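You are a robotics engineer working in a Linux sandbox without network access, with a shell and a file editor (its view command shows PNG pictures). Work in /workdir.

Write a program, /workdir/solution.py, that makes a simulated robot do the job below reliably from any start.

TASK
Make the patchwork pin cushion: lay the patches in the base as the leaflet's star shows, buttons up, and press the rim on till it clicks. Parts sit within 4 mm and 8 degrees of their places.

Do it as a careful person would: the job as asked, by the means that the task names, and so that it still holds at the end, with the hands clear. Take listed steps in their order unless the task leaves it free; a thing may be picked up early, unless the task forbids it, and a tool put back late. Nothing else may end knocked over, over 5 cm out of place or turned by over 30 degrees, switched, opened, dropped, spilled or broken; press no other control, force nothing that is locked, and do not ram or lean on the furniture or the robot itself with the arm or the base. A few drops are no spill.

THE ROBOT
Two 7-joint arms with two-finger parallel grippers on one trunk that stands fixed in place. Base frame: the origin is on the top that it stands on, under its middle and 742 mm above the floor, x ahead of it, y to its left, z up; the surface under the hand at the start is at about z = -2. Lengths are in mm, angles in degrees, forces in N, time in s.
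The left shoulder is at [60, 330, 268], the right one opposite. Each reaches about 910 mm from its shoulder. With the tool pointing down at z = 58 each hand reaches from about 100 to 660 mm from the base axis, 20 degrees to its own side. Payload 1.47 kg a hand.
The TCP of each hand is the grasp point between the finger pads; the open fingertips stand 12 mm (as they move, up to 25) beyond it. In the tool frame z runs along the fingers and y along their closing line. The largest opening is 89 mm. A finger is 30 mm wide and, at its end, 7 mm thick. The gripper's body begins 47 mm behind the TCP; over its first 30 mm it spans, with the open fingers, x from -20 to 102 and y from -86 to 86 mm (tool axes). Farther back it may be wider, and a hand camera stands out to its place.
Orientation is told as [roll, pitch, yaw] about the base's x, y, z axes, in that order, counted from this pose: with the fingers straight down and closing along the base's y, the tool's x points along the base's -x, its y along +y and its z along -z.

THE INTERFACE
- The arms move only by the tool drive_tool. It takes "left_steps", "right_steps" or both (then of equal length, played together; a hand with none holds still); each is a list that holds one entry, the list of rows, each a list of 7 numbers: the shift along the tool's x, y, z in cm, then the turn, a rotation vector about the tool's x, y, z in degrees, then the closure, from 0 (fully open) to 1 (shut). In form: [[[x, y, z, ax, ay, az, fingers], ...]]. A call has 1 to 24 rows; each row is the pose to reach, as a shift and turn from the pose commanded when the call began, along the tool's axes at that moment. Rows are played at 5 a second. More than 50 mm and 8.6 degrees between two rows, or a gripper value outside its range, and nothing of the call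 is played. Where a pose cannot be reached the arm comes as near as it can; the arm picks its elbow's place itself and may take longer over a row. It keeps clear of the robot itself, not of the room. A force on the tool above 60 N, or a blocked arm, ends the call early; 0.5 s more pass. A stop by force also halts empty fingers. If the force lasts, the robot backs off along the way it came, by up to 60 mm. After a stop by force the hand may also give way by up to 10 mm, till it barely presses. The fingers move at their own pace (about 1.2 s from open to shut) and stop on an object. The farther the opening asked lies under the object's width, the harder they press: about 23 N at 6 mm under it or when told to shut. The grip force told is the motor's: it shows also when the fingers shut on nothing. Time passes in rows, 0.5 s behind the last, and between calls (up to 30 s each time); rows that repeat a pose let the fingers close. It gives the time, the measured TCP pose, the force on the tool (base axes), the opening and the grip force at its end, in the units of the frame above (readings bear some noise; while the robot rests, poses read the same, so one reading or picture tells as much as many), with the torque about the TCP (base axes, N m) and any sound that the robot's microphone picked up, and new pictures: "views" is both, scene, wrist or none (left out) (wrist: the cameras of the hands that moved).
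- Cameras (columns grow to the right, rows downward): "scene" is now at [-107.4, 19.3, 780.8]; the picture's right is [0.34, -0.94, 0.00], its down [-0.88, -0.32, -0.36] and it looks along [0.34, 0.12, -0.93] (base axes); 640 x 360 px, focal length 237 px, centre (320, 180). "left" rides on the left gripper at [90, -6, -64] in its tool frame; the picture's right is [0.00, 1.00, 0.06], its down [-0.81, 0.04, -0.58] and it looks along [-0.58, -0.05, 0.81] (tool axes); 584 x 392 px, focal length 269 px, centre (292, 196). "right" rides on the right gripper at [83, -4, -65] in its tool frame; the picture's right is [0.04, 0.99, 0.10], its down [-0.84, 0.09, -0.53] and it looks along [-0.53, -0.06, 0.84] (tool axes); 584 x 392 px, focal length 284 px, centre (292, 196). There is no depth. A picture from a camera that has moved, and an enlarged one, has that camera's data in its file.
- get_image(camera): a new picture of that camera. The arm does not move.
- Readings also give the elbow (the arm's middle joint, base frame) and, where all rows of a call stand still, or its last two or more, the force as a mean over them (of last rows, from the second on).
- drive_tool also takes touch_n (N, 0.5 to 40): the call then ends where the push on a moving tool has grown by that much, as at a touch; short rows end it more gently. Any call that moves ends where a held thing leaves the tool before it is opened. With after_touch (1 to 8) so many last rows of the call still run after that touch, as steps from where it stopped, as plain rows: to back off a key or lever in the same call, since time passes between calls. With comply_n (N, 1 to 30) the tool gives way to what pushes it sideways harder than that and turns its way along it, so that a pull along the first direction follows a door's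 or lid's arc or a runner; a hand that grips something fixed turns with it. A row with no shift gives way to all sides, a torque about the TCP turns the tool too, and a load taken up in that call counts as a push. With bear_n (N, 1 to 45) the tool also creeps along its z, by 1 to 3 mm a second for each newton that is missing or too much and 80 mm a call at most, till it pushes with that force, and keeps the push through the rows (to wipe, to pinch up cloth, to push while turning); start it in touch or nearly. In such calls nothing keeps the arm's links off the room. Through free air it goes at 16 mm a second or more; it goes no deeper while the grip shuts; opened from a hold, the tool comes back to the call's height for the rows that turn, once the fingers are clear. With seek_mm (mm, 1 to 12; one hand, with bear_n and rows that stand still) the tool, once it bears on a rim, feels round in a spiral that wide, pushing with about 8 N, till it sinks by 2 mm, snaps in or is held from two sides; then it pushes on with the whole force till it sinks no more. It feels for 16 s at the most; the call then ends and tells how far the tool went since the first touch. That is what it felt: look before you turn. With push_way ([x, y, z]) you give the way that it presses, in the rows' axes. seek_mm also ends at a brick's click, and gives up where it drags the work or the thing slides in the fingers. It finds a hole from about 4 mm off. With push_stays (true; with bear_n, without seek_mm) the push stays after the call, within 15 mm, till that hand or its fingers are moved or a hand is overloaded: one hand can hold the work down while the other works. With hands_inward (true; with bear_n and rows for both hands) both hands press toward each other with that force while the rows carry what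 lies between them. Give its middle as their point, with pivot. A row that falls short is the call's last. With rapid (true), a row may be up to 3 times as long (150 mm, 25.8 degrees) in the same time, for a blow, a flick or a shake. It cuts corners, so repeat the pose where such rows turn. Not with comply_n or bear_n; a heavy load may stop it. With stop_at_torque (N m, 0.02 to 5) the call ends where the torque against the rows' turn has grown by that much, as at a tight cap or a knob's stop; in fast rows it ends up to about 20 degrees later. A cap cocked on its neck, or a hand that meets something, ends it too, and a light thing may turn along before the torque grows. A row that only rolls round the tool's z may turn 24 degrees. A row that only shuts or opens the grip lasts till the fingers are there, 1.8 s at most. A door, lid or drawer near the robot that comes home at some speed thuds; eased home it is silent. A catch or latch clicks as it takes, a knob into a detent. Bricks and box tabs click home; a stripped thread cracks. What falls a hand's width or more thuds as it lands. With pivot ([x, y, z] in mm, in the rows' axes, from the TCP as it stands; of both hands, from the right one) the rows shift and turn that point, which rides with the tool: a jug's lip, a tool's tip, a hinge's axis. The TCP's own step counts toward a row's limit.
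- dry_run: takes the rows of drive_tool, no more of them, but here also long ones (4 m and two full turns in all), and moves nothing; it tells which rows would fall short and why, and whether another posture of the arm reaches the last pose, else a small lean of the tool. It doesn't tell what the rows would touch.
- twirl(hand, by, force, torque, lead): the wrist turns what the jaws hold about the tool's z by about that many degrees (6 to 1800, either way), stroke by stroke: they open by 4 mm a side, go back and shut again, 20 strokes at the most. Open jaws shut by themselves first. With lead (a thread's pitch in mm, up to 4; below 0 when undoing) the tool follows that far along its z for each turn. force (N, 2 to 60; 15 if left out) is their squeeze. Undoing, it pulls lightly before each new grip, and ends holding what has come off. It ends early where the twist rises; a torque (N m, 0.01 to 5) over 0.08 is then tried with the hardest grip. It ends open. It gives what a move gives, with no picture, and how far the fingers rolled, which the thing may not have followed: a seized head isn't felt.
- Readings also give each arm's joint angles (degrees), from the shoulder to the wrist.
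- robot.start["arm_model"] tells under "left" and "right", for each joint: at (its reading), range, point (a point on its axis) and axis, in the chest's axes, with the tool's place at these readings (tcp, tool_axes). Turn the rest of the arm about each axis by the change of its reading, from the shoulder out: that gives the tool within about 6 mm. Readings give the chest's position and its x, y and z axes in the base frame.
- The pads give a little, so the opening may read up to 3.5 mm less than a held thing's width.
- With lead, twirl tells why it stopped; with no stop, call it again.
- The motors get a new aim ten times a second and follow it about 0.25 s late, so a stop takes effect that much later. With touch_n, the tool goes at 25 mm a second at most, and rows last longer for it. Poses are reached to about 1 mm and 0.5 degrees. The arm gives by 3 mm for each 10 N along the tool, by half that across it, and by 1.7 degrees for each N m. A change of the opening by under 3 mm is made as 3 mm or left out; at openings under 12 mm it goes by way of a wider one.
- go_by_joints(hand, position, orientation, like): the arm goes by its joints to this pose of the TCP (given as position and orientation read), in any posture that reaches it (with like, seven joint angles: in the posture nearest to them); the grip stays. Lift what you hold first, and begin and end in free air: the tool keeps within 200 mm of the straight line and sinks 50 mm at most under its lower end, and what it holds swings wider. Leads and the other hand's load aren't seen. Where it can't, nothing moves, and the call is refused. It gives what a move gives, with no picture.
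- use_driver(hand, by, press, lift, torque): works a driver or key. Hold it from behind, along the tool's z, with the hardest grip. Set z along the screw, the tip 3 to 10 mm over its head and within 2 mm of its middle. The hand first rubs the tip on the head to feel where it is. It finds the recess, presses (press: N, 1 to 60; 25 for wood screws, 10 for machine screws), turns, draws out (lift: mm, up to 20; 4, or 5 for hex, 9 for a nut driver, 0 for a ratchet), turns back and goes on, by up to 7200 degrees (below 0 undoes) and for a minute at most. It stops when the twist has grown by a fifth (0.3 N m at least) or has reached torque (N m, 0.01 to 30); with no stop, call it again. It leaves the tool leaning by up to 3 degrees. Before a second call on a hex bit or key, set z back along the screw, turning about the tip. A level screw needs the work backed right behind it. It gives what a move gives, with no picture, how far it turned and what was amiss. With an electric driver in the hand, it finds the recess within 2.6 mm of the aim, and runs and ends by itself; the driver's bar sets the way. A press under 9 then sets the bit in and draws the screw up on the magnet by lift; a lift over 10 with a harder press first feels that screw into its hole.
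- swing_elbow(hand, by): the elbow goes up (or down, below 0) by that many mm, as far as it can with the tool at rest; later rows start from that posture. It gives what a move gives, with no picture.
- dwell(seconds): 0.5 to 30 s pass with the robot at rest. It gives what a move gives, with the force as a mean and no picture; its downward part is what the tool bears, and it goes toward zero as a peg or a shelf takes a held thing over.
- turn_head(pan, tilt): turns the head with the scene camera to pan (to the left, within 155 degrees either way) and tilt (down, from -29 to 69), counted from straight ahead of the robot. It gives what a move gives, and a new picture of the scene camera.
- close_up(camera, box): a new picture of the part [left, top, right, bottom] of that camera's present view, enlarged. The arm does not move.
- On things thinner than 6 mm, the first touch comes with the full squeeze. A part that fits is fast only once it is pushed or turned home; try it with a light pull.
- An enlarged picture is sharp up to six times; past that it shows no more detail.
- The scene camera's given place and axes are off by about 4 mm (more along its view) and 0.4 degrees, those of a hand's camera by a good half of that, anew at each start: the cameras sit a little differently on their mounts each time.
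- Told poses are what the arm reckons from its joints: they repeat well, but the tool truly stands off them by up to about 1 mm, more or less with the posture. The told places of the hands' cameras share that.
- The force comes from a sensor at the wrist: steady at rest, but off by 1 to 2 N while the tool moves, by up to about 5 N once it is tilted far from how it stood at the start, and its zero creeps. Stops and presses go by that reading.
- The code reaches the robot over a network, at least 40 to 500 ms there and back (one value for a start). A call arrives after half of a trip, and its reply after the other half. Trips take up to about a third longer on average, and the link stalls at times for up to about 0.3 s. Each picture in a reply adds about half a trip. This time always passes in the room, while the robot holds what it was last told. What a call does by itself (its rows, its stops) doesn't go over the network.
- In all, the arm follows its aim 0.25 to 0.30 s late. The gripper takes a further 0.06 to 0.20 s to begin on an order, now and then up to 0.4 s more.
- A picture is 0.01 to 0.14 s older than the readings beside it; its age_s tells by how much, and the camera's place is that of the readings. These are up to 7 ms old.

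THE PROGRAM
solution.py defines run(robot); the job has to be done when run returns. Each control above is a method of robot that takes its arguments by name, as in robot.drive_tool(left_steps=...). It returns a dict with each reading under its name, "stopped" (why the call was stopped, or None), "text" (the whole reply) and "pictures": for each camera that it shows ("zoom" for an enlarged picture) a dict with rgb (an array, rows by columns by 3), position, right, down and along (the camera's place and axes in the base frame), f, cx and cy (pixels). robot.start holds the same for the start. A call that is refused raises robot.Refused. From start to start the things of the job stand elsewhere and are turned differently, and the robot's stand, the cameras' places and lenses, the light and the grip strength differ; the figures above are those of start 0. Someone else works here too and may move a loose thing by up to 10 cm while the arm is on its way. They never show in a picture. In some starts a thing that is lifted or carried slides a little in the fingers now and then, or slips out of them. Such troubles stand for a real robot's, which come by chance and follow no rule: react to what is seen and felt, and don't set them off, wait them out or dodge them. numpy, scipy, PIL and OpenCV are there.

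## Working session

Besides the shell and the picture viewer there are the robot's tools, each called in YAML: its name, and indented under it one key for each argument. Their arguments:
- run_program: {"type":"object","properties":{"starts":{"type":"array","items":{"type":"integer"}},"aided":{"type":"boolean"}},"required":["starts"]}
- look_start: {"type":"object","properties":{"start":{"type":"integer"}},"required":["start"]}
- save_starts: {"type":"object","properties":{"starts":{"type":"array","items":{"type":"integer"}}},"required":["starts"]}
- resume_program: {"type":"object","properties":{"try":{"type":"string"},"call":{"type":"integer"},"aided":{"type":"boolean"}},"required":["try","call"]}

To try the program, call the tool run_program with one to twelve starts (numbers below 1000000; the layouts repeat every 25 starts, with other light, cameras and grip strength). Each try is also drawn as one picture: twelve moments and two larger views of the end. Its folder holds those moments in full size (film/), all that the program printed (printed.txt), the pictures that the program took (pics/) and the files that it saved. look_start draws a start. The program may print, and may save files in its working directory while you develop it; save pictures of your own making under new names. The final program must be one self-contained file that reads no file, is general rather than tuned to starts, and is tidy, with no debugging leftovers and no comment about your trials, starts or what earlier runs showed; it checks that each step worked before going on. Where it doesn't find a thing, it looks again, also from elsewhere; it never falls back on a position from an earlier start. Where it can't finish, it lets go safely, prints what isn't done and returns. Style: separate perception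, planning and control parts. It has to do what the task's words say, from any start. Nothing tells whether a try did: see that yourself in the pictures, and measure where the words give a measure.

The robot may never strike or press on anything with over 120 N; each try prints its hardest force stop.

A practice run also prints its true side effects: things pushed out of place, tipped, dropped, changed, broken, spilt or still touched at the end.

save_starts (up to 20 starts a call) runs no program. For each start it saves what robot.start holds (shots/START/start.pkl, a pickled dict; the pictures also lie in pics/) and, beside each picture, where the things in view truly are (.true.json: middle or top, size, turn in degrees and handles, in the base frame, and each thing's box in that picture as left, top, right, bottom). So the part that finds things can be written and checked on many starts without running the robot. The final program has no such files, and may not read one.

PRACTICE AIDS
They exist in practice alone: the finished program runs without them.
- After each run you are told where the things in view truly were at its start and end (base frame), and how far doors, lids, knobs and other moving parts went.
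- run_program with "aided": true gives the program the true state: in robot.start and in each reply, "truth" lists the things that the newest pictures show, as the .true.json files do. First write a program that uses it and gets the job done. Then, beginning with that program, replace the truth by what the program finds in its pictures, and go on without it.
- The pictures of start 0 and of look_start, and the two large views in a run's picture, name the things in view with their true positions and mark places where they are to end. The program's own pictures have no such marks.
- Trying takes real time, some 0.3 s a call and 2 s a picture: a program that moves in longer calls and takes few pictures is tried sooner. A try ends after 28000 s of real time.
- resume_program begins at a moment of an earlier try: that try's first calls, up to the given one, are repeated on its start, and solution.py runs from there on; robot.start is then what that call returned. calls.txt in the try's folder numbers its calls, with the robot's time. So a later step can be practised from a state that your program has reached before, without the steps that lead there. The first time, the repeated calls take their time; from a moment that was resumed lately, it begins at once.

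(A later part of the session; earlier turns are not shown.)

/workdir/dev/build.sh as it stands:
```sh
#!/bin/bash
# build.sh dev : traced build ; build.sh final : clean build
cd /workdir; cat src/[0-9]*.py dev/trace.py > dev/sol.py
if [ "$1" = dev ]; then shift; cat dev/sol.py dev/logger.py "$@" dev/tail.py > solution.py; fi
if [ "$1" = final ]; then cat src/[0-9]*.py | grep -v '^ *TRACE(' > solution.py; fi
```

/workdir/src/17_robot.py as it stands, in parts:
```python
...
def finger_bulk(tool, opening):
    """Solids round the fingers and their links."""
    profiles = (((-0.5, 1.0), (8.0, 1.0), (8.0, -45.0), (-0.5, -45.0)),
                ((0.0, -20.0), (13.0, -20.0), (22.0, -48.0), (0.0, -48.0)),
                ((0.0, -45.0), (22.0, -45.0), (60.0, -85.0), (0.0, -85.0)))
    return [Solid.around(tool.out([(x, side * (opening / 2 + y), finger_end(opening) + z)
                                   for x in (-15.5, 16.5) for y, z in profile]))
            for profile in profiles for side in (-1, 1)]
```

```bash
cd /workdir && cat src/40_kin* src/42_room* src/44_plan*
```

```text
# ---------------------------------------------------------------------------------------------
# Planning
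# ---------------------------------------------------------------------------------------------

class Kinematics:
    """One arm's chain, taken from the robot's own arm model, and its bulk as spheres."""

    FLANGE = np.diag([-1.0, -1.0, 1.0])
    # Link (0 is the fixed foot, 7 the tool), middle in that link's frame, radius.
    SPHERES = (
        (0, (0, 0, -250), 64), (0, (0, 0, -190), 52), (0, (0, 0, -130), 52),
        (1, (0, 0, -70), 54), (1, (0, -12, 0), 58), (1, (0, 40, 0), 54), (2, (0, 78, 0), 54),
        (2, (0, 88, 60), 46), (2, (0, 84, 125), 50), (2, (0, 40, 125), 54), (2, (0, 0, 145), 54),
        (3, (0, 0, 205), 50), (3, (30, 0, 255), 54), (3, (52, 0, 293), 52),
        (4, (0, -38, 0), 48), (4, (0, -75, 0), 48), (4, (-35, -84, 50), 42),
        (4, (-72, -76, 105), 46), (4, (-77, -38, 110), 46),
        (4, (-77, 0, 130), 46), (4, (-77, 0, 185), 44),
        (5, (0, 0, -115), 44), (5, (0, -35, -65), 40), (5, (0, -48, 0), 44),
        (6, (0, 5, 0), 45), (6, (-45, 0, -10), 48), (6, (-76, 0, -20), 48),
        (6, (-76, 0, 40), 44), (6, (-76, 0, 85), 44),
        (7, (0, 0, -125), 48), (7, (0, 25, -90), 40), (7, (0, -25, -90), 40),
        (7, (55, 0, -115), 32), (7, (80, 22, -75), 30), (7, (80, -22, -75), 30),
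        (7, (0, 32, -45), 26), (7, (0, -32, -45), 26), (7, (0, 0, -5), 34),
    )

    def __init__(self, model, chest):
        points, axes = [], []
        unwound = Pose(np.zeros(3), np.eye(3))
        for point, axis, reading in zip(model["point"], model["axis"], model["at"]):
            points.append(unwound.out(point))
            axes.append(unwound.R @ axis)
            back = from_rotvec(-reading * unit(np.array(axis)))
            unwound = unwound @ Pose(point - back @ point, back)
        self.signs = np.sign(np.sum(axes, axis=1))
        self.range = np.array(model["range"], float)
        self.shoulder = points[0] + chest
        self.upper = points[3] - points[0]
        self.fore = points[4] - points[3]
        self.hand = unwound.out(model["tcp"]) - points[4]
        self.links, middles, self.radii = (np.array(c) for c in zip(*self.SPHERES))
        self.middles = middles * [1, self.signs[0], 1]  # the two arms mirror each other

    def frames(self, joints):
        """Origins (n, 8, 3) and axes (n, 8, 3, 3) of all links for n postures."""
        angles = np.atleast_2d(joints) * self.signs
        axes = [np.broadcast_to(np.eye(3), (len(angles), 3, 3))]
        for i in range(7):
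            axes.append(axes[-1] @ turn(1 if i % 2 else 2, angles[:, i]))
        axes[7] = axes[7] @ self.FLANGE
        shoulder = np.broadcast_to(self.shoulder, (len(angles), 3))
        elbow = shoulder + axes[3] @ self.upper
        wrist = elbow + axes[4] @ self.fore
        tcp = wrist + axes[6] @ self.hand
        return np.stack([shoulder] * 4 + [elbow, wrist, wrist, tcp], 1), np.stack(axes, 1)

    def tool(self, joints):
        origins, axes = self.frames(joints)
        return Pose(origins[0, 7], axes[0, 7])

    def spheres(self, joints):
        """Middles (n, spheres, 3) of the arm's spheres for n postures."""
        origins, axes = self.frames(joints)
        return origins[:, self.links] + np.einsum("nkij,kj->nki", axes[:, self.links], self.middles)

    def postures(self, pose, step=2.0, spare=3.0):
        """A sample (n, 7) of all postures that reach a tool pose inside the joints' ranges."""
        flange = pose.R @ self.FLANGE
        seen = flange.T @ (self.shoulder - pose.p)
        q7 = wrap(np.arange(-180.0, 180.0, step) - heading(seen))
        back = turn(2, q7) @ seen + self.hand
        upper, fore = length(self.upper), length(self.fore)
        cosine = (length(back) ** 2 - upper ** 2 - fore ** 2) / (2 * upper * fore)
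        straight = np.arctan2(self.upper[0], self.upper[2]) - np.arctan2(self.fore[0], self.fore[2])
        q4 = np.degrees(straight + np.arccos(np.clip(cosine, -1, 1)))
        behind = -(turn(1, -q4) @ self.upper) - self.fore
        sine = -back[:, 1] / behind[:, 0]
        good = (np.abs(cosine) < 0.995) & (np.abs(sine) < 1)
        q5 = np.degrees(np.arcsin(sine[good]))
        q5 = np.concatenate([q5, 180.0 - q5])
        q4, q7, back, behind = (np.concatenate([v[good]] * 2) for v in (q4, q7, back, behind))
        q6 = np.degrees(np.arctan2(behind[:, 0] * np.cos(np.radians(q5)), behind[:, 2])
                        - np.arctan2(back[:, 0], back[:, 2]))
        m = flange @ turn(2, -q7) @ turn(1, -q6) @ turn(2, -q5) @ turn(1, -q4)
        q1 = np.degrees(np.arctan2(m[:, 1, 2], m[:, 0, 2]))
        q2 = np.degrees(np.arccos(np.clip(m[:, 2, 2], -1, 1)))
        q3 = np.degrees(np.arctan2(m[:, 2, 1], -m[:, 2, 0]))
        found = np.concatenate([np.stack([q1, q2, q3, q4, q5, q6, q7], 1),
                                np.stack([q1 + 180, -q2, q3 + 180, q4, q5, q6, q7], 1)])
        found = wrap(found * self.signs)
        inside = (found > self.range[:, 0] + spare) & (found < self.range[:, 1] - spare)
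        return found[inside.all(axis=1)]


LEAFLET = (Block(Pose(np.array([0.0, -19.0, 134.0]), turn(0, -30.3)), (210, 3, 151)),
           Block(Pose(np.array([0.0, 45.0, 95.0]), turn(0, 16.7)), (126, 15, 100)))


class Room:
    """The free space of one arm: it keeps off the table's things, the other arm and itself."""

    def __init__(self, kinematics, scene, other_arm, load=np.zeros((0, 3))):
        self.kinematics, self.load = kinematics, load
        self.table, self.base = scene.table, scene.first("base")
        self.bodies = [other_arm, HEAD, *POST]
        if scene.leaflet is not None:
            self.bodies += [replace(block, pose=scene.leaflet @ block.pose) for block in LEAFLET]
        links = np.concatenate([kinematics.links, np.full(len(load), 8)])
        self.radii = np.concatenate([kinematics.radii, np.zeros(len(load))])
        self.margins = np.select([links == 0, links <= 2], [-np.inf, 12.0], 24.0)
        self.hand = links >= 7
        self.fingers = np.arange(len(links)) >= len(kinematics.links) - 3
        self.heights = np.select([links <= 2, links <= 6], [-np.inf, 75.0], 50.0)
        near, far = links[:, None], links[None]
        self.pairs = np.nonzero((near <= 2) & (far >= 5) | (near <= 4) & (far >= 7))

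    def spare(self, postures, working=False):
        """The room left in each posture; at work, fingers and load may go down to the table."""
        origins, axes = self.kinematics.frames(postures)
        spheres = np.concatenate([self.kinematics.spheres(postures),
                                  origins[:, 7:] + self.load @ axes[:, 7].swapaxes(1, 2)], axis=1)
        gaps = np.min([body.distance(spheres) for body in self.bodies], axis=0)
        gaps -= np.where(working & self.hand, 14.0, self.margins)
        height = spheres[..., 2] - self.table - np.where(working & self.fingers, -np.inf, self.heights)
        inside = WORK_RADIUS - apart(spheres, self.base.pose.p) if self.base else -np.inf
        aloft = np.minimum(height - 220.0, 680.0 - apart(spheres, self.kinematics.shoulder))
        gaps = np.minimum(np.minimum(gaps, height), np.maximum(inside, aloft)) - self.radii
        a, b = self.pairs
        own = length(spheres[:, a] - spheres[:, b]) - self.radii[a] - self.radii[b] - 12.0
        return np.minimum(gaps.min(axis=1), own.min(axis=1))

    def strain(self, postures):
        """How awkward postures are: twisted, stretched or near a joint's end."""
        low, high = self.kinematics.range.T
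        to_end = np.minimum(postures - low, high - postures)
        return (0.25 * np.abs(postures[:, 2]) + 0.2 * np.abs(postures[:, 4])
                + 4.0 * np.maximum(18.0 - to_end, 0.0).sum(axis=1)
                + 4.0 * np.maximum(58.0 - postures[:, 3], 0.0)
                + 0.5 * np.maximum(15.0 - postures[:, 5], 0.0))

    def ways_in(self, high, low):
        """The postures at the pose `high` that can go straight on to `low`, and their costs."""
        above, below = self.kinematics.postures(high), self.kinematics.postures(low)
        if not len(above) or not len(below):
            return np.zeros((0, 7)), np.zeros(0)
        leeway = np.array([20.0, 50.0, 25.0, 70.0, 30.0, 50.0, 30.0])
        change = cdist(above / leeway, below / leeway)
        below = below[change.argmin(axis=1)]
        cost = np.maximum(self.strain(above), self.strain(below)) + 1e3 * (change.min(axis=1) > 1.3)
        best = np.argsort(cost)[:120:2]
        above, below, cost = above[best], below[best], cost[best]
        spare = np.minimum(self.spare(above, working=True), self.spare(below, working=True))
        good = (spare > 0.0) & (cost < 1e3)
        return above[good], (cost + 3.0 * np.maximum(25.0 - spare, 0.0))[good]


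JOINT_WEIGHTS = np.array([1.0, 1.0, 0.8, 0.8, 0.5, 0.5, 0.3])


def travel(starts, goals):
    """The effort (starts, goals) of going from each posture to each other."""
    return cdist(np.atleast_2d(starts) * JOINT_WEIGHTS, np.atleast_2d(goals) * JOINT_WEIGHTS)


class Router:
    """Finds a chain of straight joint moves between two postures."""

    def __init__(self, room, start, goal):
        self.room, self.start, self.goal = room, start, goal
        self.least = min(0.0, room.spare(np.array([start, goal])).min() - 1.0)
        self.random = np.random.default_rng(0)

    def sweep(self, a, b):
        return np.linspace(a, b, int(travel(a, b)[0, 0] / 2.0) + 3)

    def trace(self, a, b):
        return self.room.kinematics.frames(self.sweep(a, b))[0][:, 7]

    def passable(self, a, b):
        return self.room.spare(self.sweep(a, b)).min() > self.least

    def effort(self, path):
        """Short ways and low ways are best: what slips should not fall far."""
        traces = [self.trace(a, b) for a, b in zip(path, path[1:])]
        return (sum(travel(a, b)[0, 0] for a, b in zip(path, path[1:]))
                + sum(length(np.diff(t, axis=0) * [0.2, 0.2, 0.6]).sum() for t in traces))

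    def detour(self):
        """A way over a single posture between, if there is one."""
        spreads = np.repeat([3.0, 8.0, 20.0, 40.0], 60)[:, None]
        vias = (self.start + self.goal) / 2 + spreads * self.random.normal(size=(len(spreads), 7))
        vias = self.within_range(vias)
        paths = [[self.start, via, self.goal] for via in vias[self.room.spare(vias) > 0.0]]
        return next((path for path in sorted(paths, key=self.effort)
                     if self.passable(*path[:2]) and self.passable(*path[1:])), None)

    def within_range(self, postures):
        return np.clip(postures, *(self.room.kinematics.range + [6.0, -6.0]).T)

    def explore(self):
        """Grows random trees from both ends till they see each other."""
        trees = [[[self.start]], [[self.goal]]]
        for attempt in range(3000):
            own, other = trees[attempt % 2], trees[1 - attempt % 2]
            between = self.start + self.random.random() * (self.goal - self.start)
            aim = self.within_range(between + self.random.normal(0.0, 45.0, 7))
            branch = own[travel([path[-1] for path in own], aim).argmin()]
            step = (aim - branch[-1]) * min(1.0, 20.0 / travel(branch[-1], aim)[0, 0])
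            if self.passable(branch[-1], branch[-1] + step):
                own.append(branch + [branch[-1] + step])
                back = other[travel([path[-1] for path in other], own[-1][-1]).argmin()]
                if self.passable(own[-1][-1], back[-1]):
                    return (own[-1] + back[::-1])[::1 if attempt % 2 == 0 else -1]
        return None

    def tighten(self, path):
        for _ in range(40 * (len(path) - 1)):
            i = self.random.integers(1, len(path) - 1)
            before, via, after = path[i - 1:i + 2]
            if len(path) > 3 and self.passable(before, after):
                del path[i]
                continue
            pull = self.random.random() * ((before + after) / 2 - via)
            moved = self.within_range(via + pull * self.random.integers(0, 2, 7)
                                      + self.random.normal(0.0, 2.0, 7))
            if (self.effort([before, moved, after]) < self.effort([before, via, after])
                    and self.passable(before, moved) and self.passable(moved, after)):
                path[i] = moved
        return path

    def hops(self, a, b):
        """Splits a move till the tool keeps near the straight line in each part."""
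        trace = self.trace(a, b)
        bow = length(trace - np.linspace(trace[0], trace[-1], len(trace))).max()
        if bow < 130.0 and trace[:, 2].min() > min(trace[0, 2], trace[-1, 2]) - 30.0:
            return [b]
        return self.hops(a, (a + b) / 2) + self.hops((a + b) / 2, b)

    def route(self):
        """The postures to go through, or None."""
        path = [self.start, self.goal]
        if not self.passable(*path):
            path = self.detour() or self.explore()
            if path is None:
                return None
            path = self.tighten(path)
        return [hop for a, b in zip(path, path[1:]) for hop in self.hops(a, b)]


LIFT = 68.0    # how far over its resting place a part is looked at and carried
TIP_GAP = 1.2  # between gripping fingers and the top of the patch


def parked(joints, shoulder=25.0):
    """The posture in which an arm waits, upright and turned outwards."""
    return np.array([shoulder, 0.0, max(-90.0 - shoulder, -165.0), 100.0, 0.0, 80.0,
                     np.clip(joints[6], -90.0, 90.0)])


@dataclass(frozen=True, eq=False)
class Grip:
    """A way to hold a part: the tool's pose in the part's frame."""
    tool: Pose
    cost: float
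    exact: bool  # whether the part can go straight into the cushion when it is held like this

    def approach(self, pose):
        """The tool's pose before it moves in on a part that lies at this pose."""
        return (pose @ self.tool).backed(LIFT / max(-self.tool.R[2, 2], 0.55))


def button_grips(shape):
    """Grips on the button; when the tool leans, the fingers' lower corners take it."""
    grips = []
    for pitch, yaw in itertools.product((0, -12, 15, 30, 42, 52, 62), range(-180, 180, 15)):
        corner = [-FINGER_HALF * np.clip(pitch / 42.0, -1.0, 1.0), 0.0, FINGER_TIP]
        tool = Pose.tool(np.zeros(3), yaw + 180.0, pitch)
        lowest = tool.out([[x, 0.0, FINGER_TIP] for x in (-FINGER_HALF, FINGER_HALF)])[:, 2].min()
        tool = tool.moved(at_height(-tool.out(corner), PATCH_TOP + TIP_GAP - lowest))
        # Beside a triangle the fingers have room only when they close along its long side.
        fits = shape is SQUARE or abs(wrap(yaw, 180.0)) <= 15
        awry = 0.0 if shape is SQUARE else 1.0 * min(abs(wrap(yaw, 180.0)), 15) + 50.0 * (abs(yaw) > 90)
        grips.append(Grip(tool, 2.5 * abs(pitch) + 30.0 * (pitch < 0) + awry, fits and pitch <= 30))
    return grips


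def rim_grips():
    """Grips across a bar, at the stretch where no button will stand near it."""
    return [Grip(Pose.flat(np.zeros(3), side) @ Pose.tool((-21.0, BAR_MIDDLE, RIM_TOP + FINGER_TIP - 8.0), yaw),
                 0.0 if yaw else 40.0, True)
            for side in (0, 90, 180, 270) for yaw in (0, 180)]


@dataclass(frozen=True, eq=False)
class Visit:
    """A hand, pose and posture for the station of this index."""
    hand: str
    pose: Pose
    posture: np.ndarray
    index: int
    cost: float


@dataclass(frozen=True, eq=False)
class Transfer:
    """How a part is to be moved: picked from where, held how, and to which poses."""
    pick: Visit
    grip: Grip
    targets: list
    cost: float


class Planner:
    """Chooses hands, grips, postures and ways for the scene as it is known."""

    def __init__(self, kinematics, scene):
        self.kinematics, self.scene = kinematics, scene

    def room(self, hand, joints, load=np.zeros((0, 3)), alone=False):
        """The room of one arm; `alone` reckons with the other arm parked."""
        other = HANDS[1 - HANDS.index(hand)]
        arm = self.kinematics[other]
        posture = parked(joints[other]) if alone else joints[other]
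        return Room(self.kinematics[hand], self.scene, Balls(arm.spheres(posture)[0], arm.radii), load)

    def visits(self, joints, stations, hands=HANDS, load=np.zeros((0, 3))):
        """The visits to those stations (high pose, low pose, cost) that are in reach, best first."""
        found = []
        for hand in hands:
            room = self.room(hand, joints, load, alone=True)
            for index, (high, low, extra) in enumerate(stations):
                postures, costs = room.ways_in(high, low)
                if len(postures):
                    costs = costs + extra + 0.3 * travel(joints[hand], postures)[0]
                    found.append(Visit(hand, high, postures[costs.argmin()], index, costs.min()))
        return sorted(found, key=lambda visit: visit.cost)

    def deliveries(self, hand, joints, shape, hold, targets):
        """Visits that bring a held part to any of the targets; hold is the tool in its frame."""
        stations = [(hover_pose(shape, target, hold), target @ hold, 0.0) for target in targets]
        return self.visits(joints, stations, [hand], load_points(shape, hold))

    def transfers(self, joints, part, targets, exact):
        """The best ways to move a part to one of the targets, or to its like by a turn."""
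        grips = rim_grips() if part.kind == "rim" else button_grips(part.shape)
        grips = [grip for grip in grips if grip.exact or not exact]
        targets = [target.spun(yaw) for target in targets for yaw in np.arange(0, 360, part.shape.period)]
        stations = [(grip.approach(part.pose), part.pose @ grip.tool, grip.cost) for grip in grips]
        found = []
        for pick in self.visits(joints, stations):
            if len(found) >= 4 and pick.cost + 30.0 > min(transfer.cost for transfer in found):
                break
            grip, then = grips[pick.index], {**joints, pick.hand: pick.posture}
            for end in self.deliveries(pick.hand, then, part.shape, grip.tool, targets)[:1]:
                swing = max(0.0, travel(pick.posture, end.posture)[0, 0] - 110.0)
                found.append(Transfer(pick, grip, targets, pick.cost + end.cost + 2.0 * swing))
        return sorted(found, key=lambda transfer: transfer.cost)

    def looks(self, joints, point, distance, first_yaw=0.0):
        """Visits from which a hand's camera has a clear view of a point."""
        bodies = self.scene.fixtures() + [Balls(arm.spheres(joints[hand])[0, :5], arm.radii[:5])
                                          for hand, arm in self.kinematics.items()]
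        around = point + at_height(circle(40.0, 6), 0.0)
        stations = []
        for pitch, yaw in itertools.product((20.0, 45.0), np.arange(0.0, 360.0, 30.0) + first_yaw):
            tool = Pose.tool(point, yaw, pitch)
            tool = tool.moved(-tool.R @ (HAND_CAMERA + distance * CLEAR_SIGHT))
            covered = hidden(around, tool.out(HAND_CAMERA), bodies).sum()
            stations.append((tool, tool, pitch + 60.0 * covered))
        return self.visits(joints, stations)

    def presses(self, joints, point):
        """Visits from which shut fingers can come straight down on a point."""
        tools = [Pose.tool(point + FINGER_TIP * UP, yaw) for yaw in range(0, 360, 30)]
        return self.visits(joints, [(tool.raised(40.0), tool, 0.0) for tool in tools])

    def route(self, hand, joints, goal, load=np.zeros((0, 3))):
        return Router(self.room(hand, joints, load), joints[hand], goal).route()


def load_points(shape, hold):
    """A held part's lower outline in the tool's frame."""
    return hold.into(at_height(shape.plan[:24, 0], 0.0))


def hover_pose(shape, target, hold):
    """The tool's pose over a target; the rim is held aside, or it would hide the base's walls."""
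    aside = 34.0 * np.sign(hold.out(HAND_CAMERA)) if shape is SHAPES["rim"] else np.zeros(3)
    return target @ hold.moved(at_height(aside, LIFT - 10.0))
```

```bash
cd /workdir && cat src/50_arm* src/60_job*
```

```text
# ---------------------------------------------------------------------------------------------
# Control
# ---------------------------------------------------------------------------------------------

AJAR = 23.0       # opening with which the fingers pass over a button
SOFT_GRIP = 12.3  # holds a button without squashing its patch


class Setback(Exception):
    """A step did not work; it may be tried again."""


class Link:
    """The robot, its latest readings, and whether it has heard a click."""

    def __init__(self, robot):
        self.robot, self.readings, self.clicked = robot, dict(robot.start), False

    def call(self, control, **arguments):
        try:
            reply = getattr(self.robot, control)(**arguments)
        except self.robot.Refused as refusal:
            raise Setback(f"{control} was refused: {refusal}") from refusal
        self.readings.update(reply)
        self.clicked |= any(word in str(reply.get("heard")) for word in ("click", "snap"))
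        return reply

    def close_up(self, camera, view, points):
        """An enlarged picture of some points; `view` is the camera's whole present view."""
        zoom = View.of(self.call("close_up", camera=camera, box=view.box(points))["pictures"]["zoom"])
        return replace(zoom, blockers=view.blockers)


class Arm:
    """One arm with its gripper and camera."""

    def __init__(self, link, hand):
        self.link, self.hand = link, hand
        start = link.readings
        self.kinematics = Kinematics(start["arm_model"][hand], start["chest position"])
        self.aim, self.asked = self.pose, self.opening
        self.lens = View.of(start["pictures"][hand])
        self.mount = self.pose.inverse() @ self.lens.camera
        self.camera_error = None

    def reading(self, name):
        return np.array(self.link.readings[f"{self.hand}_{name}"], float)

    @property
    def pose(self):
        axes = Rotation.from_euler("xyz", self.reading("orientation"), degrees=True).as_matrix()
        return Pose(self.reading("position"), axes @ TOOL_DOWN)

    @property
    def joints(self):
        return self.reading("joint angles")

    @property
    def opening(self):
        return float(self.reading("opening"))

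    def bulk(self, count=None):
        return Balls(self.kinematics.spheres(self.joints)[0, :count], self.kinematics.radii[:count] + 4.0)

    def calibrate(self, view):
        """Finds the camera's true place from where it shows the fingers."""
        tool = self.pose
        fit = fit_edges(view, finger_shape(self.opening), tool, (9, 7, 9, 0, 0, 0), tool.R)
        if fit.score > 0.6:
            self.camera_error = tool.into(fit.pose.p)

    def look(self, points=None):
        """A picture from the hand's camera, enlarged on some points if any are given."""
        tool = self.pose
        if points is None:
            view = View.of(self.link.call("get_image", camera=self.hand)["pictures"][self.hand])
        else:
            view = self.link.close_up(self.hand, replace(self.lens, camera=tool @ self.mount), points)
        if self.camera_error is None:
            return view
        view = replace(view, camera=view.camera.moved(-tool.R @ self.camera_error))
        return view.behind([self.bulk(11), *finger_bulk(tool, self.opening)])

    def play(self, poses, **options):
        """Drives through poses, one to a row; gives the reason if the arm was stopped."""
        closure = float(np.clip(1.0 - self.asked / WIDEST, 0.0, 1.0))
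        for first in range(0, len(poses), 24):
            steps = [self.aim.inverse() @ pose for pose in poses[first:first + 24]]
            rows = [[*(step.p / 10).tolist(), *to_rotvec(step.R).tolist(), closure] for step in steps]
            stopped = self.link.call("drive_tool", **{f"{self.hand}_steps": [rows]}, **options)["stopped"]
            self.arrive(self.aim @ steps[-1], stopped)
            if stopped:
                return stopped
        return None

    def arrive(self, aim, stopped):
        """Rows count from the commanded pose, so that is kept as long as the arm follows it."""
        shift, swing = aim.gap(self.pose)
        self.aim = self.pose if stopped or shift > 2.0 or swing > 1.0 else aim

    def line(self, poses, step):
        rows = []
        for a, b in zip((self.aim, *poses), poses):
            shift, swing = a.gap(b)
            count = int(max(shift / step, swing / 5.0)) + 1
            rows += [a.towards(b, (i + 1) / count) for i in range(count)]
        return rows

    def move(self, *poses, step=14.0):
        """Straight moves through free air."""
        stopped = self.play(self.line(poses, step) + [poses[-1]])
        if stopped:
            raise Setback(stopped)

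    def feel(self, pose, step=1.8, force=3.0):
        """Goes slowly towards a pose; tells whether something was touched on the way."""
        return self.play(self.line((pose,), step), touch_n=force) is not None

    def bear(self, force):
        self.play([self.aim] * 9, bear_n=force)

    def set_opening(self, opening):
        if opening != self.asked:
            self.asked = opening
            self.play([self.aim])

    def follow(self, postures, goal):
        """Goes by the joints through postures, the last of which is at the pose `goal`."""
        poses = [self.kinematics.tool(posture) for posture in postures[:-1]] + [goal]
        for posture, pose in zip(postures, poses):
            angles = Rotation.from_matrix(pose.R @ TOOL_DOWN).as_euler("xyz", degrees=True)
            stopped = self.link.call("go_by_joints", hand=self.hand, position=pose.p.tolist(),
                                     orientation=angles.tolist(), like=posture.tolist())["stopped"]
            self.arrive(pose, stopped)
            if stopped:
                raise Setback(stopped)


@dataclass(eq=False)
class Load:
    """A part in a hand; hold is the tool's pose in the part's frame."""
    arm: Arm
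    part: Part
    hold: Pose

    @property
    def pose(self):
        return self.arm.pose @ self.hold.inverse()

    @property
    def points(self):
        return load_points(self.part.shape, self.hold)


def surroundings(pose, radius):
    return pose.out(np.concatenate([at_height(circle(radius), z) for z in (0.0, BUTTON_TOP)]))


class Worker:
    """The robot's skills: getting about, looking, picking up, putting down and pressing."""

    def __init__(self, robot):
        self.link, self.scene, self.load = Link(robot), Scene(), None
        self.arms = {hand: Arm(self.link, hand) for hand in HANDS}
        self.planner = Planner({hand: arm.kinematics for hand, arm in self.arms.items()}, self.scene)
        self.busy = set(HANDS)
        self.random = np.random.default_rng(0)

    @property
    def joints(self):
        return {hand: arm.joints for hand, arm in self.arms.items()}

    def go(self, arm, posture, pose):
        points = self.load.points if self.load and self.load.arm is arm else np.zeros((0, 3))
        postures = self.planner.route(arm.hand, self.joints, posture, points)
        if postures is None:
            raise Setback(f"the {arm.hand} arm has no free way")
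        arm.follow(postures, pose)

    def park(self, hands=HANDS):
        """Till the leaflet is found the shoulders stay as they are: they swing below its top."""
        for arm in (self.arms[hand] for hand in hands if hand in self.busy):
            posture = parked(arm.joints, arm.joints[0] if self.scene.leaflet is None else 25.0)
            self.go(arm, posture, arm.kinematics.tool(posture))
            self.busy.discard(arm.hand)

    def visit(self, visits):
        """Makes the first of the visits that proves possible, and gives it."""
        trouble = Setback("the place is out of reach")
        for visit in visits[:5]:
            try:
                self.park([hand for hand in HANDS if hand != visit.hand])
                self.busy.add(visit.hand)
                self.go(self.arms[visit.hand], visit.posture, visit.pose)
                return visit
            except Setback as setback:
                TRACE('visit failed', setback, visit.posture)
                trouble = setback
                self.check_load()
        raise trouble

    def get_ready(self):
        for arm in self.arms.values():
            arm.calibrate(arm.lens)
            arm.asked = WIDEST if arm.camera_error is None else AJAR
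            arm.move(arm.aim.raised(max(0.0, 345.0 - arm.aim.p[2])), step=25.0)
        self.park(sorted(HANDS, key=lambda hand: -abs(self.arms[hand].pose.p[1])))
        for arm in self.arms.values():
            for _ in range(3):
                if arm.camera_error is None:
                    arm.move(arm.aim.spun(25.0))
                    arm.calibrate(arm.look())
            if arm.camera_error is None:
                arm.camera_error = np.zeros(3)
            arm.set_opening(AJAR)

    def survey(self):
        """Looks over the whole table with the head's camera, the arms out of its way."""
        scene = self.scene
        self.park()
        view = View.of(self.link.call("turn_head", pan=0.0, tilt=62.0)["pictures"]["scene"])
        view = view.behind(arm.bulk() for arm in self.arms.values())
        rough = find_leaflet(view, scene.table).pose
        zoom = self.link.close_up("scene", view, rough.out(1.15 * SHAPES["leaflet"].edges))
        scene.leaflet = fit_edges(zoom, SHAPES["leaflet"], rough, (15, 30, 8, 0, 0, 4), rough.R).pose
        scene.overview = view = view.behind(scene.fixtures())
        frames = find_parts(view, ("base", "rim"), scene.table + BOARD, scene.spots.reshape(-1, 3))
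        areas = [surroundings(frame.pose, 170.0) for frame in frames[:3]]
        areas += [at_height(list(itertools.product(xs, ys)), 10.0)
                  for xs in ((-130, 290), (190, 630), (530, 1040)) for ys in ((-620, 60), (-60, 620))]
        for area in areas:
            scene.take_in(self.link.close_up("scene", view, area))
        TRACE('survey', rough, scene.leaflet, scene.missing())

    def look_out(self):
        """Looks with a hand's camera where missing parts are likeliest."""
        spot = self.scene.next_spot()
        visits = self.planner.looks(self.joints, spot, self.random.uniform(260.0, 320.0),
                                    self.random.uniform(0.0, 30.0))
        if visits:
            arm = self.arms[self.visit(visits).hand]
            view = arm.look(surroundings(Pose.flat(spot, 0.0), 170.0))
            self.scene.take_in(self.obstructed(view, arm))
        TRACE('look_out', spot, len(visits), self.scene.missing())

    def obstructed(self, view, arm):
        others = [other.bulk() for other in self.arms.values() if other is not arm]
        return view.behind(self.scene.fixtures() + others)

    def search(self, kinds, looks):
        """Looks about till all parts of these kinds are known, or the looks are used up."""
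        for count in range(looks):
            if not set(kinds) & set(self.scene.missing()):
                return
            if self.scene.first("base") is None or count % 4 == 3:
                self.survey()
            else:
                self.look_out()

    def inspect(self, arm, part):
        """Measures a part from close by; if it is not there, it counts as lost."""
        area = surroundings(part.pose, part.shape.radius + 25.0)
        view = self.obstructed(arm.look(area), arm)
        found = [seen for seen in find_parts(view, [part.kind], part.pose.p[2], area, 0.4)
                 if apart(seen.pose.p, part.pose.p) < 40.0]
        fits = [fit_plainly(view, part.shape, seen.pose, (8, 8, 11, 0, 0, 4), (3, 3, 4, 12, 12, 3))
                for seen in found[:2]]
        fit = max(fits, key=lambda fit: fit.score, default=None)
        TRACE('inspect', part.kind, part.pose, [round(f.score,2) for f in found], fit)
        if fit is None or fit.score < 0.45:
            self.scene.lose(part)
            raise Setback(f"a {part.kind} part is not where it was seen")
        spin = wrap(part.pose.yaw - fit.pose.yaw)
        part.pose = fit.pose.spun(spin - wrap(spin, part.shape.period))
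        part.score = CERTAIN

    def pick(self, part, transfers):
        """Picks a part up by one of the transfers, and gives that transfer."""
        visit = self.visit([transfer.pick for transfer in transfers])
        transfer = next(transfer for transfer in transfers if transfer.pick is visit)
        arm, grip, is_patch = self.arms[visit.hand], transfer.grip, part.kind in STAR
        arm.set_opening(AJAR if is_patch else BAR_WIDTH + 12.0)
        self.inspect(arm, part)
        above, at = grip.approach(part.pose), part.pose @ grip.tool
        shift, swing = above.gap(visit.pose)
        if shift > 22.0 or swing > 14.0:
            raise Setback(f"a {part.kind} part lies otherwise than planned for")
        arm.move(above, at.backed(18.0 / -at.R[2, 2]))
        touched = arm.feel(at.backed(-6.0 / -at.R[2, 2]) if is_patch else at)
        rise = arm.pose.p[2] + TIP_GAP - at.p[2]
        TRACE('pick touch', touched, rise, 180-grip.tool.tilt)
        if touched != is_patch or abs(rise) > 5.0:
            arm.move(above)
            raise Setback(f"the fingers did not come down on the {part.kind} part as they should")
        if is_patch:
            part.pose = part.pose.raised(rise)
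            arm.move(at.raised(rise))
        arm.set_opening(SOFT_GRIP)
        hold = part.pose.inverse() @ arm.pose
        across = hold.R[:, 1]  # the fingers draw the part to their middle
        self.load = Load(arm, part, hold.moved(across * (across @ (grip.tool.p - hold.p))))
        TRACE('gripped', arm.opening, arm.reading('grip_force'))
        arm.play(arm.line((arm.aim.raised(12.0), above), 10.0))
        self.check_load()
        return transfer

    def check_load(self):
        """Raises a setback if the fingers no longer feel their load."""
        if self.load and self.load.arm.reading("grip_force") < 2.0:
            self.lose_load()

    def lose_load(self):
        load, self.load = self.load, None
        load.arm.set_opening(AJAR)
        self.scene.lose(load.part, [load.pose.p])
        raise Setback(f"a {load.part.kind} part slipped out of the fingers")

    def measure_load(self, view):
        """Finds how the held part sits in the fingers now."""
        load, tool = self.load, self.load.arm.pose
        level = turn(2, tool.yaw)
        if load.part.kind in STAR:
            fit = fit_plainly(view, load.part.shape, load.pose, (5, 1.5, 0, 0, 0, 6),
                              (6, 1, 6, 2, 12, 4), level)
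        else:
            fit = fit_edges(view, load.part.shape, load.pose, (6, 2, 10, 7, 4, 2), level)
        TRACE('load', fit, load.pose.inverse() @ fit.pose)
        if fit.score < 0.35:
            raise Setback(f"the {load.part.kind} part is not seen clearly in the fingers")
        load.hold = fit.pose.inverse() @ tool

    def measure_base(self, arm, leeway):
        """Finds the base anew with a hand's camera, and gives the view."""
        base = self.scene.first("base")
        view = arm.look(base.pose.out(1.1 * base.shape.edges))
        inside = [part for part in self.scene.parts if part.place is not None]
        held = [Part(self.load.part.kind, self.load.pose)] if self.load else []
        clear = view.behind(solid for part in inside + held for solid in part.bulk())
        fit = fit_edges(clear, base.shape, base.pose, (leeway, leeway, 0.6 * leeway, 0, 0, 0.2 * leeway))
        TRACE('base', fit, base.pose.inverse() @ fit.pose)
        if fit.score < 0.45:
            raise Setback("the base is not where it was seen")
        self.scene.move_base(fit.pose)
        return view

    def deliver(self, targets):
        """Carries the load till it hovers over one of the targets, and gives that one's index."""
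        load = self.load
        visit = self.visit(self.planner.deliveries(load.arm.hand, self.joints, load.part.shape,
                                                   load.hold, targets))
        self.check_load()
        return visit.index

    def lower(self, target, height, below=3.0):
        """Lowers the load onto a target from some height; gives how far above it it touched."""
        arm, hold = self.load.arm, self.load.hold
        arm.move((target @ hold).raised(height))
        arm.feel((target @ hold).raised(-below), step=1.5)
        self.check_load()
        TRACE('lower', target.inverse() @ self.load.pose, arm.reading('wrist_force'))
        return self.load.pose.p[2] - target.p[2]

    def release(self):
        load, self.load = self.load, None
        load.part.pose = load.pose
        load.arm.set_opening(load.arm.opening + 9.0 if load.part.kind == "rim" else AJAR)
        load.arm.move(load.arm.aim.raised(LIFT))

    def put_aside(self, targets):
        """Puts the load down on the board or the table."""
        target = targets[self.deliver(targets)]
        if not -BOARD - 4.0 < self.lower(target, 28.0, BOARD + 5.0) < 8.0:
            self.load.arm.move(self.load.arm.aim.raised(LIFT))
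            raise Setback("a spot that looked bare is not")
        self.release()

    def press(self, point, force):
        """Presses on a point with shut fingers; gives the height at which they touched."""
        visit = self.visit(self.planner.presses(self.joints, point))
        arm = self.arms[visit.hand]
        arm.set_opening(0.0)
        arm.move(visit.pose.raised(-24.0))
        touched = arm.feel(visit.pose.raised(-45.0), step=2.2)
        height = arm.pose.p[2] - SHUT_TIP
        if touched and abs(height - point[2]) < 4.0:
            arm.bear(force)
        TRACE('press', force, touched, height - point[2], arm.pose.p[2] - SHUT_TIP - point[2], arm.reading('wrist_force'), self.link.clicked)
        arm.move(arm.aim.raised(42.0))
        return height
```

```bash
cd /workdir && cat src/70_run* dev/trace.py dev/logger.py dev/tail.py dev/u.py dev/tl.py dev/truth.py dev/mont.py
```

```text
class Job:
    """The leaflet's steps, each checked and tried again if need be."""

    def __init__(self, robot):
        self.worker = Worker(robot)
        self.scene, self.planner = self.worker.scene, self.worker.planner

    @property
    def base(self):
        return self.scene.first("base").pose

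    def resting_poses(self, shape):
        return [Pose.flat(spot, yaw) for spot in self.scene.resting_spots()
                for yaw in np.arange(0.0, shape.period, 45.0)]

    def look_at_base(self):
        worker = self.worker
        visit = worker.visit(self.planner.looks(worker.joints, self.base.p + WALL_TOP * UP, 250.0))
        return worker.measure_base(worker.arms[visit.hand], 25.0)

    def fetch(self, part, places):
        """Brings a part over one of its places in the base; gives that place and the pose there.

        A part that cannot be taken in a way fit for that is first moved to a handier spot.
        """
        worker = self.worker
        transfers = self.planner.transfers(worker.joints, part, [self.base @ p for p in places], True)
        if not transfers and part.kind in STAR:
            transfers = self.planner.transfers(worker.joints, part, self.resting_poses(part.shape), False)
            worker.put_aside(worker.pick(part, transfers).targets)
            transfers = self.planner.transfers(worker.joints, part, [self.base @ p for p in places], True)
        targets = worker.pick(part, transfers).targets
        index = worker.deliver(targets)
        return places[index * len(places) // len(targets)], self.base.inverse() @ targets[index]

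    def insert(self, local, height):
        """Lowers the hovering load to a pose in the base, from just over what surrounds it."""
        worker, load = self.worker, self.worker.load
        worker.measure_load(load.arm.look(surroundings(load.pose, load.part.shape.radius + 8.0)))
        worker.measure_base(load.arm, 6.0)
        for _ in range(4):
            over = self.base @ local @ load.hold
            load.arm.move(Pose(at_height(over.p, max(load.arm.aim.p[2], over.p[2] + height)), over.R),
                          over.raised(height))
            worker.measure_load(load.arm.look(surroundings(load.pose, load.part.shape.radius + 8.0)))
            if load.part.kind in STAR:
                worker.measure_base(load.arm, 2.0)
            if worker.lower(self.base @ local, height - 2.0) < 3.0:
                return worker.release()
            load.arm.move(load.arm.aim.raised(5.0))
        raise Setback(f"a {load.part.kind} part does not go into its place")

    def check_patch(self, view, part):
        """Whether a patch lies flat in its place."""
        others = [other for other in self.scene.parts if other is not part and other.place is not None]
        view = view.behind(solid for other in others for solid in other.bulk()[1:])
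        fit = fit_plainly(view, LAID[part.kind], self.base @ part.place, (5, 5, 0, 0, 0, 8), (3, 3, 6, 15, 15, 3))
        shift, swing = fit.pose.gap(self.base @ part.place)
        TRACE('check', part.kind, fit, (self.base @ part.place).inverse() @ fit.pose)
        return True

    def lay_patch(self, kind):
        worker, scene = self.worker, self.scene
        if not scene.loose(kind):
            worker.search([kind], 8)
        if not scene.loose(kind):
            raise Setback(f"a {kind} patch is nowhere to be seen")
        part = min(scene.loose(kind), key=lambda part: apart(part.pose.p, self.base.p))
        place, local = self.fetch(part, scene.free_places(kind))
        arm = worker.load.arm
        self.insert(local, PATCH_TOP + 6.0)
        part.place = place
        self.check_patch(worker.measure_base(arm, 3.0), part)

    def set_rim(self):
        worker = self.worker
        worker.search(["rim"], 8)
        rim, seat = self.scene.first("rim"), Pose.flat((0.0, 0.0, RIM_SEAT + 1.0), 0.0)
        _, local = self.fetch(rim, [seat])
        arm = worker.load.arm
        self.insert(local, 18.0)
        fit = fit_edges(arm.look(), rim.shape, self.base @ local, (4, 4, 8, 5, 5, 2))
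        TRACE('rim', fit, (self.base @ local).inverse() @ fit.pose)
        rim.place = seat

    def press_rim(self):
        self.worker.link.clicked = False
        for force in (20.0, 32.0, 45.0, 45.0):
            for side in (0.0, 180.0, 90.0, 270.0):
                self.worker.press(self.base.spun(side).out((-8.0, 79.0, RIM_SEAT + RIM_TOP)), force)
            if self.worker.link.clicked:
                return
        raise Setback("the rim does not click")

    def attempt(self, step, *arguments):
        for _ in range(4):
            try:
                return step(*arguments)
            except Setback as setback:
                print(f"Trying again: {setback}")
                trouble = setback
                if self.worker.load:
                    load = self.worker.load
                    load.arm.move(load.arm.aim.raised(40.0))
                    self.worker.put_aside([Pose.flat(spot, yaw) for spot in self.scene.resting_spots() for yaw in range(0,360,45)])
        raise trouble

    def run(self):
        worker = self.worker
        worker.get_ready()
        worker.search(KIT, 4)
        self.look_at_base()
        for kind, places in STAR.items():
            for _ in places:
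                self.attempt(self.lay_patch, kind)
        view = self.look_at_base()
        for part in self.scene.parts:
            if part.place is not None:
                self.check_patch(view, part)
        self.attempt(self.set_rim)
        self.press_rim()
        worker.visit(self.planner.looks(worker.joints, self.base.p + WALL_TOP * UP, 250.0))
        for hand in worker.busy: worker.arms[hand].look(surroundings(self.base, 140))
        worker.park()


def run(robot):
    try:
        Job(robot).run()
        print("done")
    except Setback as setback:
        print(f"Not done: {setback}")

np.set_printoptions(precision=1,suppress=True,linewidth=200)
_tf=[None,0,0.]
def _fmt(x):
    if isinstance(x,Pose): return '<%.1f %.1f %.1f y%.1f t%.1f>'%(*x.p,x.yaw,x.tilt)
    if isinstance(x,Fit): return 'fit%s s%.2f v%.2f'%(_fmt(x.pose),x.score,x.seen)
    if isinstance(x,(float,np.floating)): return '%.1f'%x
    return str(x)
def TRACE(*a):
    s=' '.join(map(_fmt,a))
    if _tf[0]: _tf[0].write('#%d %.0fs %s\n'%(_tf[1],_tf[2],s)); _tf[0].flush()
    else: _print(s)
_print=print

import pickle as _pk, time as _tm
class Logged:
    def __init__(s,robot):
        s._r=robot; s.start=robot.start; s.Refused=robot.Refused; s._f=open('log.pkl','wb'); s._put('start',{},robot.start)
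    def _put(s,name,kw,r):
        r=dict(r)
        if 'pictures' in r: r['pictures']={c:{**{k:v for k,v in p.items() if k!='rgb'},'sum':int(np.asarray(p['rgb']).sum(dtype=np.int64))} for c,p in r['pictures'].items()}
        _pk.dump((name,kw,r),s._f); s._f.flush()
    def __getattr__(s,name):
        f=getattr(s._r,name)
        def g(**kw):
            try: r=f(**kw)
            except s._r.Refused as e: s._put(name,kw,{'refused':str(e)}); raise
            s._put(name,kw,r); return r
        return g

_run=run
def print(*a): TRACE('PRINT',*a); _print(*a)
def run(robot):
    _tf[0]=open('trace.txt','w'); _tf[1]=-1
    put=Logged._put
    def _put(s,n,kw,r): _tf[1]+=1; _tf[2]=r.get('time',_tf[2]); put(s,n,kw,r); r.get('heard') and TRACE('HEARD',r['heard']); (r.get('stopped') and 'as much as was asked' not in r['stopped']) and TRACE('STOP',n,r['stopped'])
    Logged._put=_put
    _run(Logged(robot))
import json,cv2,numpy as np
def load(f):
    p=json.load(open(f+'.json')); p={k:(np.array(v) if isinstance(v,list) else v) for k,v in p.items()}; p['rgb']=cv2.imread(f+'.png')[:,:,::-1].copy(); return p
def proj(p,P):
    d=np.asarray(P,float)-p['position']; z=d@p['along']
    return np.stack([p['cx']+p['f']*(d@p['right'])/z, p['cy']+p['f']*(d@p['down'])/z],-1)
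def back(p,uv,z):
    uv=np.asarray(uv,float)
    r=p['along']+((uv[...,0]-p['cx'])/p['f'])[...,None]*p['right']+((uv[...,1]-p['cy'])/p['f'])[...,None]*p['down']
    return p['position']+r*((z-p['position'][2])/r[...,2])[...,None]
def rect(p,c,yaw,half,s):
    a=np.radians(yaw); n=int(2*half*s)
    u,v=np.meshgrid((np.arange(n)+.5)/s-half,half-(np.arange(n)+.5)/s)
    P=np.array(c)+u[...,None]*[np.cos(a),np.sin(a),0]+v[...,None]*[-np.sin(a),np.cos(a),0]
    q=proj(p,P).astype('f4')-.5
    return cv2.remap(p['rgb'],q[...,0],q[...,1],cv2.INTER_CUBIC)
def grid(im,half,s,step):
    im=im.copy(); o=im.copy()
    for k in range(-int(half//step),int(half//step)+1):
        x=int((half+k*step)*s); cv2.line(o,(x,0),(x,9999),(0,255,255),1); cv2.line(o,(0,x),(9999,x),(0,255,255),1)
    return cv2.addWeighted(im,.7,o,.3,0)
def save(f,im): cv2.imwrite(f,np.clip(im,0,255).astype('u1')[:,:,::-1])
import pickle,glob,os
def log(d,pics=True):
    f=open(d+'/log.pkl','rb'); L=[]
    while True:
        try: L.append(pickle.load(f))
        except Exception: break
    if pics:
        ix=d+'/index.pkl'
        try: S=pickle.load(open(f'/tmp/ix_{os.path.basename(d)}.pkl','rb'))
        except Exception:
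            S={int(cv2.imread(x).sum(dtype=np.int64)):os.path.abspath(x) for x in glob.glob(d+'/pics/*.png')}; pickle.dump(S,open(f'/tmp/ix_{os.path.basename(d)}.pkl','wb'))
        class Pic(dict):
            def __missing__(s,k):
                if k=='rgb': return cv2.imread(s['file'])[:,:,::-1].copy()
                raise KeyError(k)
        for n,kw,r in L:
            for c in r.get('pictures',{}):
                r['pictures'][c]=Pic(r['pictures'][c],file=S.get(r['pictures'][c]['sum']))
    return L
def things(L):
    th={}
    for n,kw,r in L:
        for t in r.get('truth') or []: th[(t['name'],tuple(t['centre']))]=t
    return list(th.values())
from sol import *
import u
from head import ori
np.set_printoptions(precision=1,suppress=True,linewidth=200)
def true_part(t):
    c=np.array(t['centre'],float); n=t['name']
    if 'square' in n: return 'sq',Pose.flat(c-13*UP,t['yaw'])
    if 'three' in n: return 'tr',Pose.flat(Pose.flat(c-9*UP,t['yaw']).out([-4.5,-4.5,0]),t['yaw']+45)
    if 'rim' in n: return 'rim',Pose.flat(c-10*UP,t['yaw'])
    if 'cushion base' in n: return 'base',Pose.flat(c-11*UP,t['yaw'])
    if 'leaflet' in n: return 'leaflet',Pose.flat(c-133*UP,t['yaw'])
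    if 'board' in n: return 'board',Pose.flat(c-4*UP,t['yaw'])
    return n,Pose.flat(c,0)
def balls(L,r,hands=HANDS,grow=4):
    B=[]
    for h in hands:
        K=Kinematics(L[0][2]['arm_model'][h],L[0][2]['chest position']); B.append(Balls(K.spheres(r[h+'_joint angles'])[0],K.radii+grow))
    return B
def draw(im,v,shape,pose,col=(0,255,0),s=1):
    P=pose.out(shape.outline(pose.into(v.camera.p))); P=P[v.shows(P).all(1)]
    for a,b in ((v.project(P)*s-.5)*16).astype(int): cv2.line(im,tuple(a),tuple(b),col,1,cv2.LINE_AA,4)
from tl import *
import json,glob,pickle,os
def layout(n):
    T=[]; z0=None
    for s in range(n,65,25):
        for f in glob.glob(f'/workdir/shots/{s}/pics/*.true.json'): T+=[(s,t) for t in json.load(open(f))['things']]
    if n<12: T+=[(n,t) for t in u.things(u.log(f'/workdir/runs/006_start{n}',False))]
    P=[]
    for s,t in T:
        if 'centre' not in t: continue
        k,p=true_part(t)
        if k in('sq','tr','rim','base','leaflet','board') and not any(k==a and apart(p.p,b.p)<(25 if k in('sq','tr') else 200) for a,b in P): P.append((k,p))
    D=dict(P)
    if 'board' not in D: D['board']=D['base']@Pose.flat([0,45,-8],0)
    if 'base' not in D: P.append(('base',D['board']@Pose.flat([0,-45,8],0)))
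    if 'leaflet' not in D: P.append(('leaflet',D['board']@Pose.flat([-70,275,0],0)))
    return P,D['board'].p[2]
import sys,cv2,numpy as np
out=sys.argv[1]; nc=int(sys.argv[2]); fs=sys.argv[3:]
ims=[cv2.imread(f) for f in fs]
H=max(i.shape[0] for i in ims); W=max(i.shape[1] for i in ims)
T=[]
for f,i in zip(fs,ims):
    t=np.zeros((H,W,3),np.uint8); t[:i.shape[0],:i.shape[1]]=i; cv2.putText(t,f.split('/')[-1][:-4],(4,14),0,0.45,(0,255,0),1); T.append(t)
while len(T)%nc: T.append(T[0]*0)
cv2.imwrite(out,np.vstack([np.hstack(T[i:i+nc]) for i in range(0,len(T),nc)]))
```

View /workdir/start0/pics/000_scene.png

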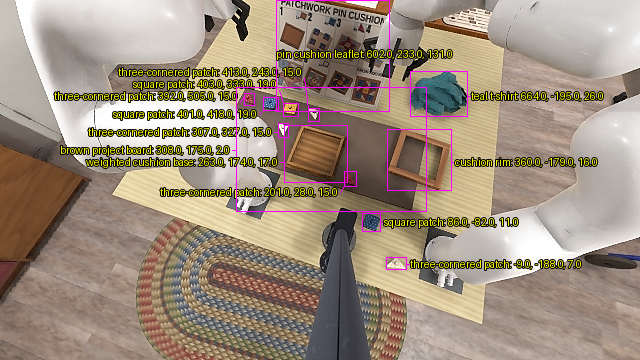

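```bash
cd /workdir && python - <<'E'
s=open('src/17_robot.py').read()
s=s.replace("((0.0, -20.0), (13.0, -20.0), (22.0, -48.0), (0.0, -48.0))","((0.0, -17.0), (13.0, -17.0), (17.0, -48.0), (0.0, -48.0))")
s=s.replace("((0.0, -45.0), (22.0, -45.0), (60.0, -85.0), (0.0, -85.0))","((0.0, -45.0), (17.0, -45.0), (55.0, -85.0), (0.0, -85.0))")
open('src/17_robot.py','w').write(s)
E
dev/build.sh dev; python -c "import solution"
```

```text
(no output)
```

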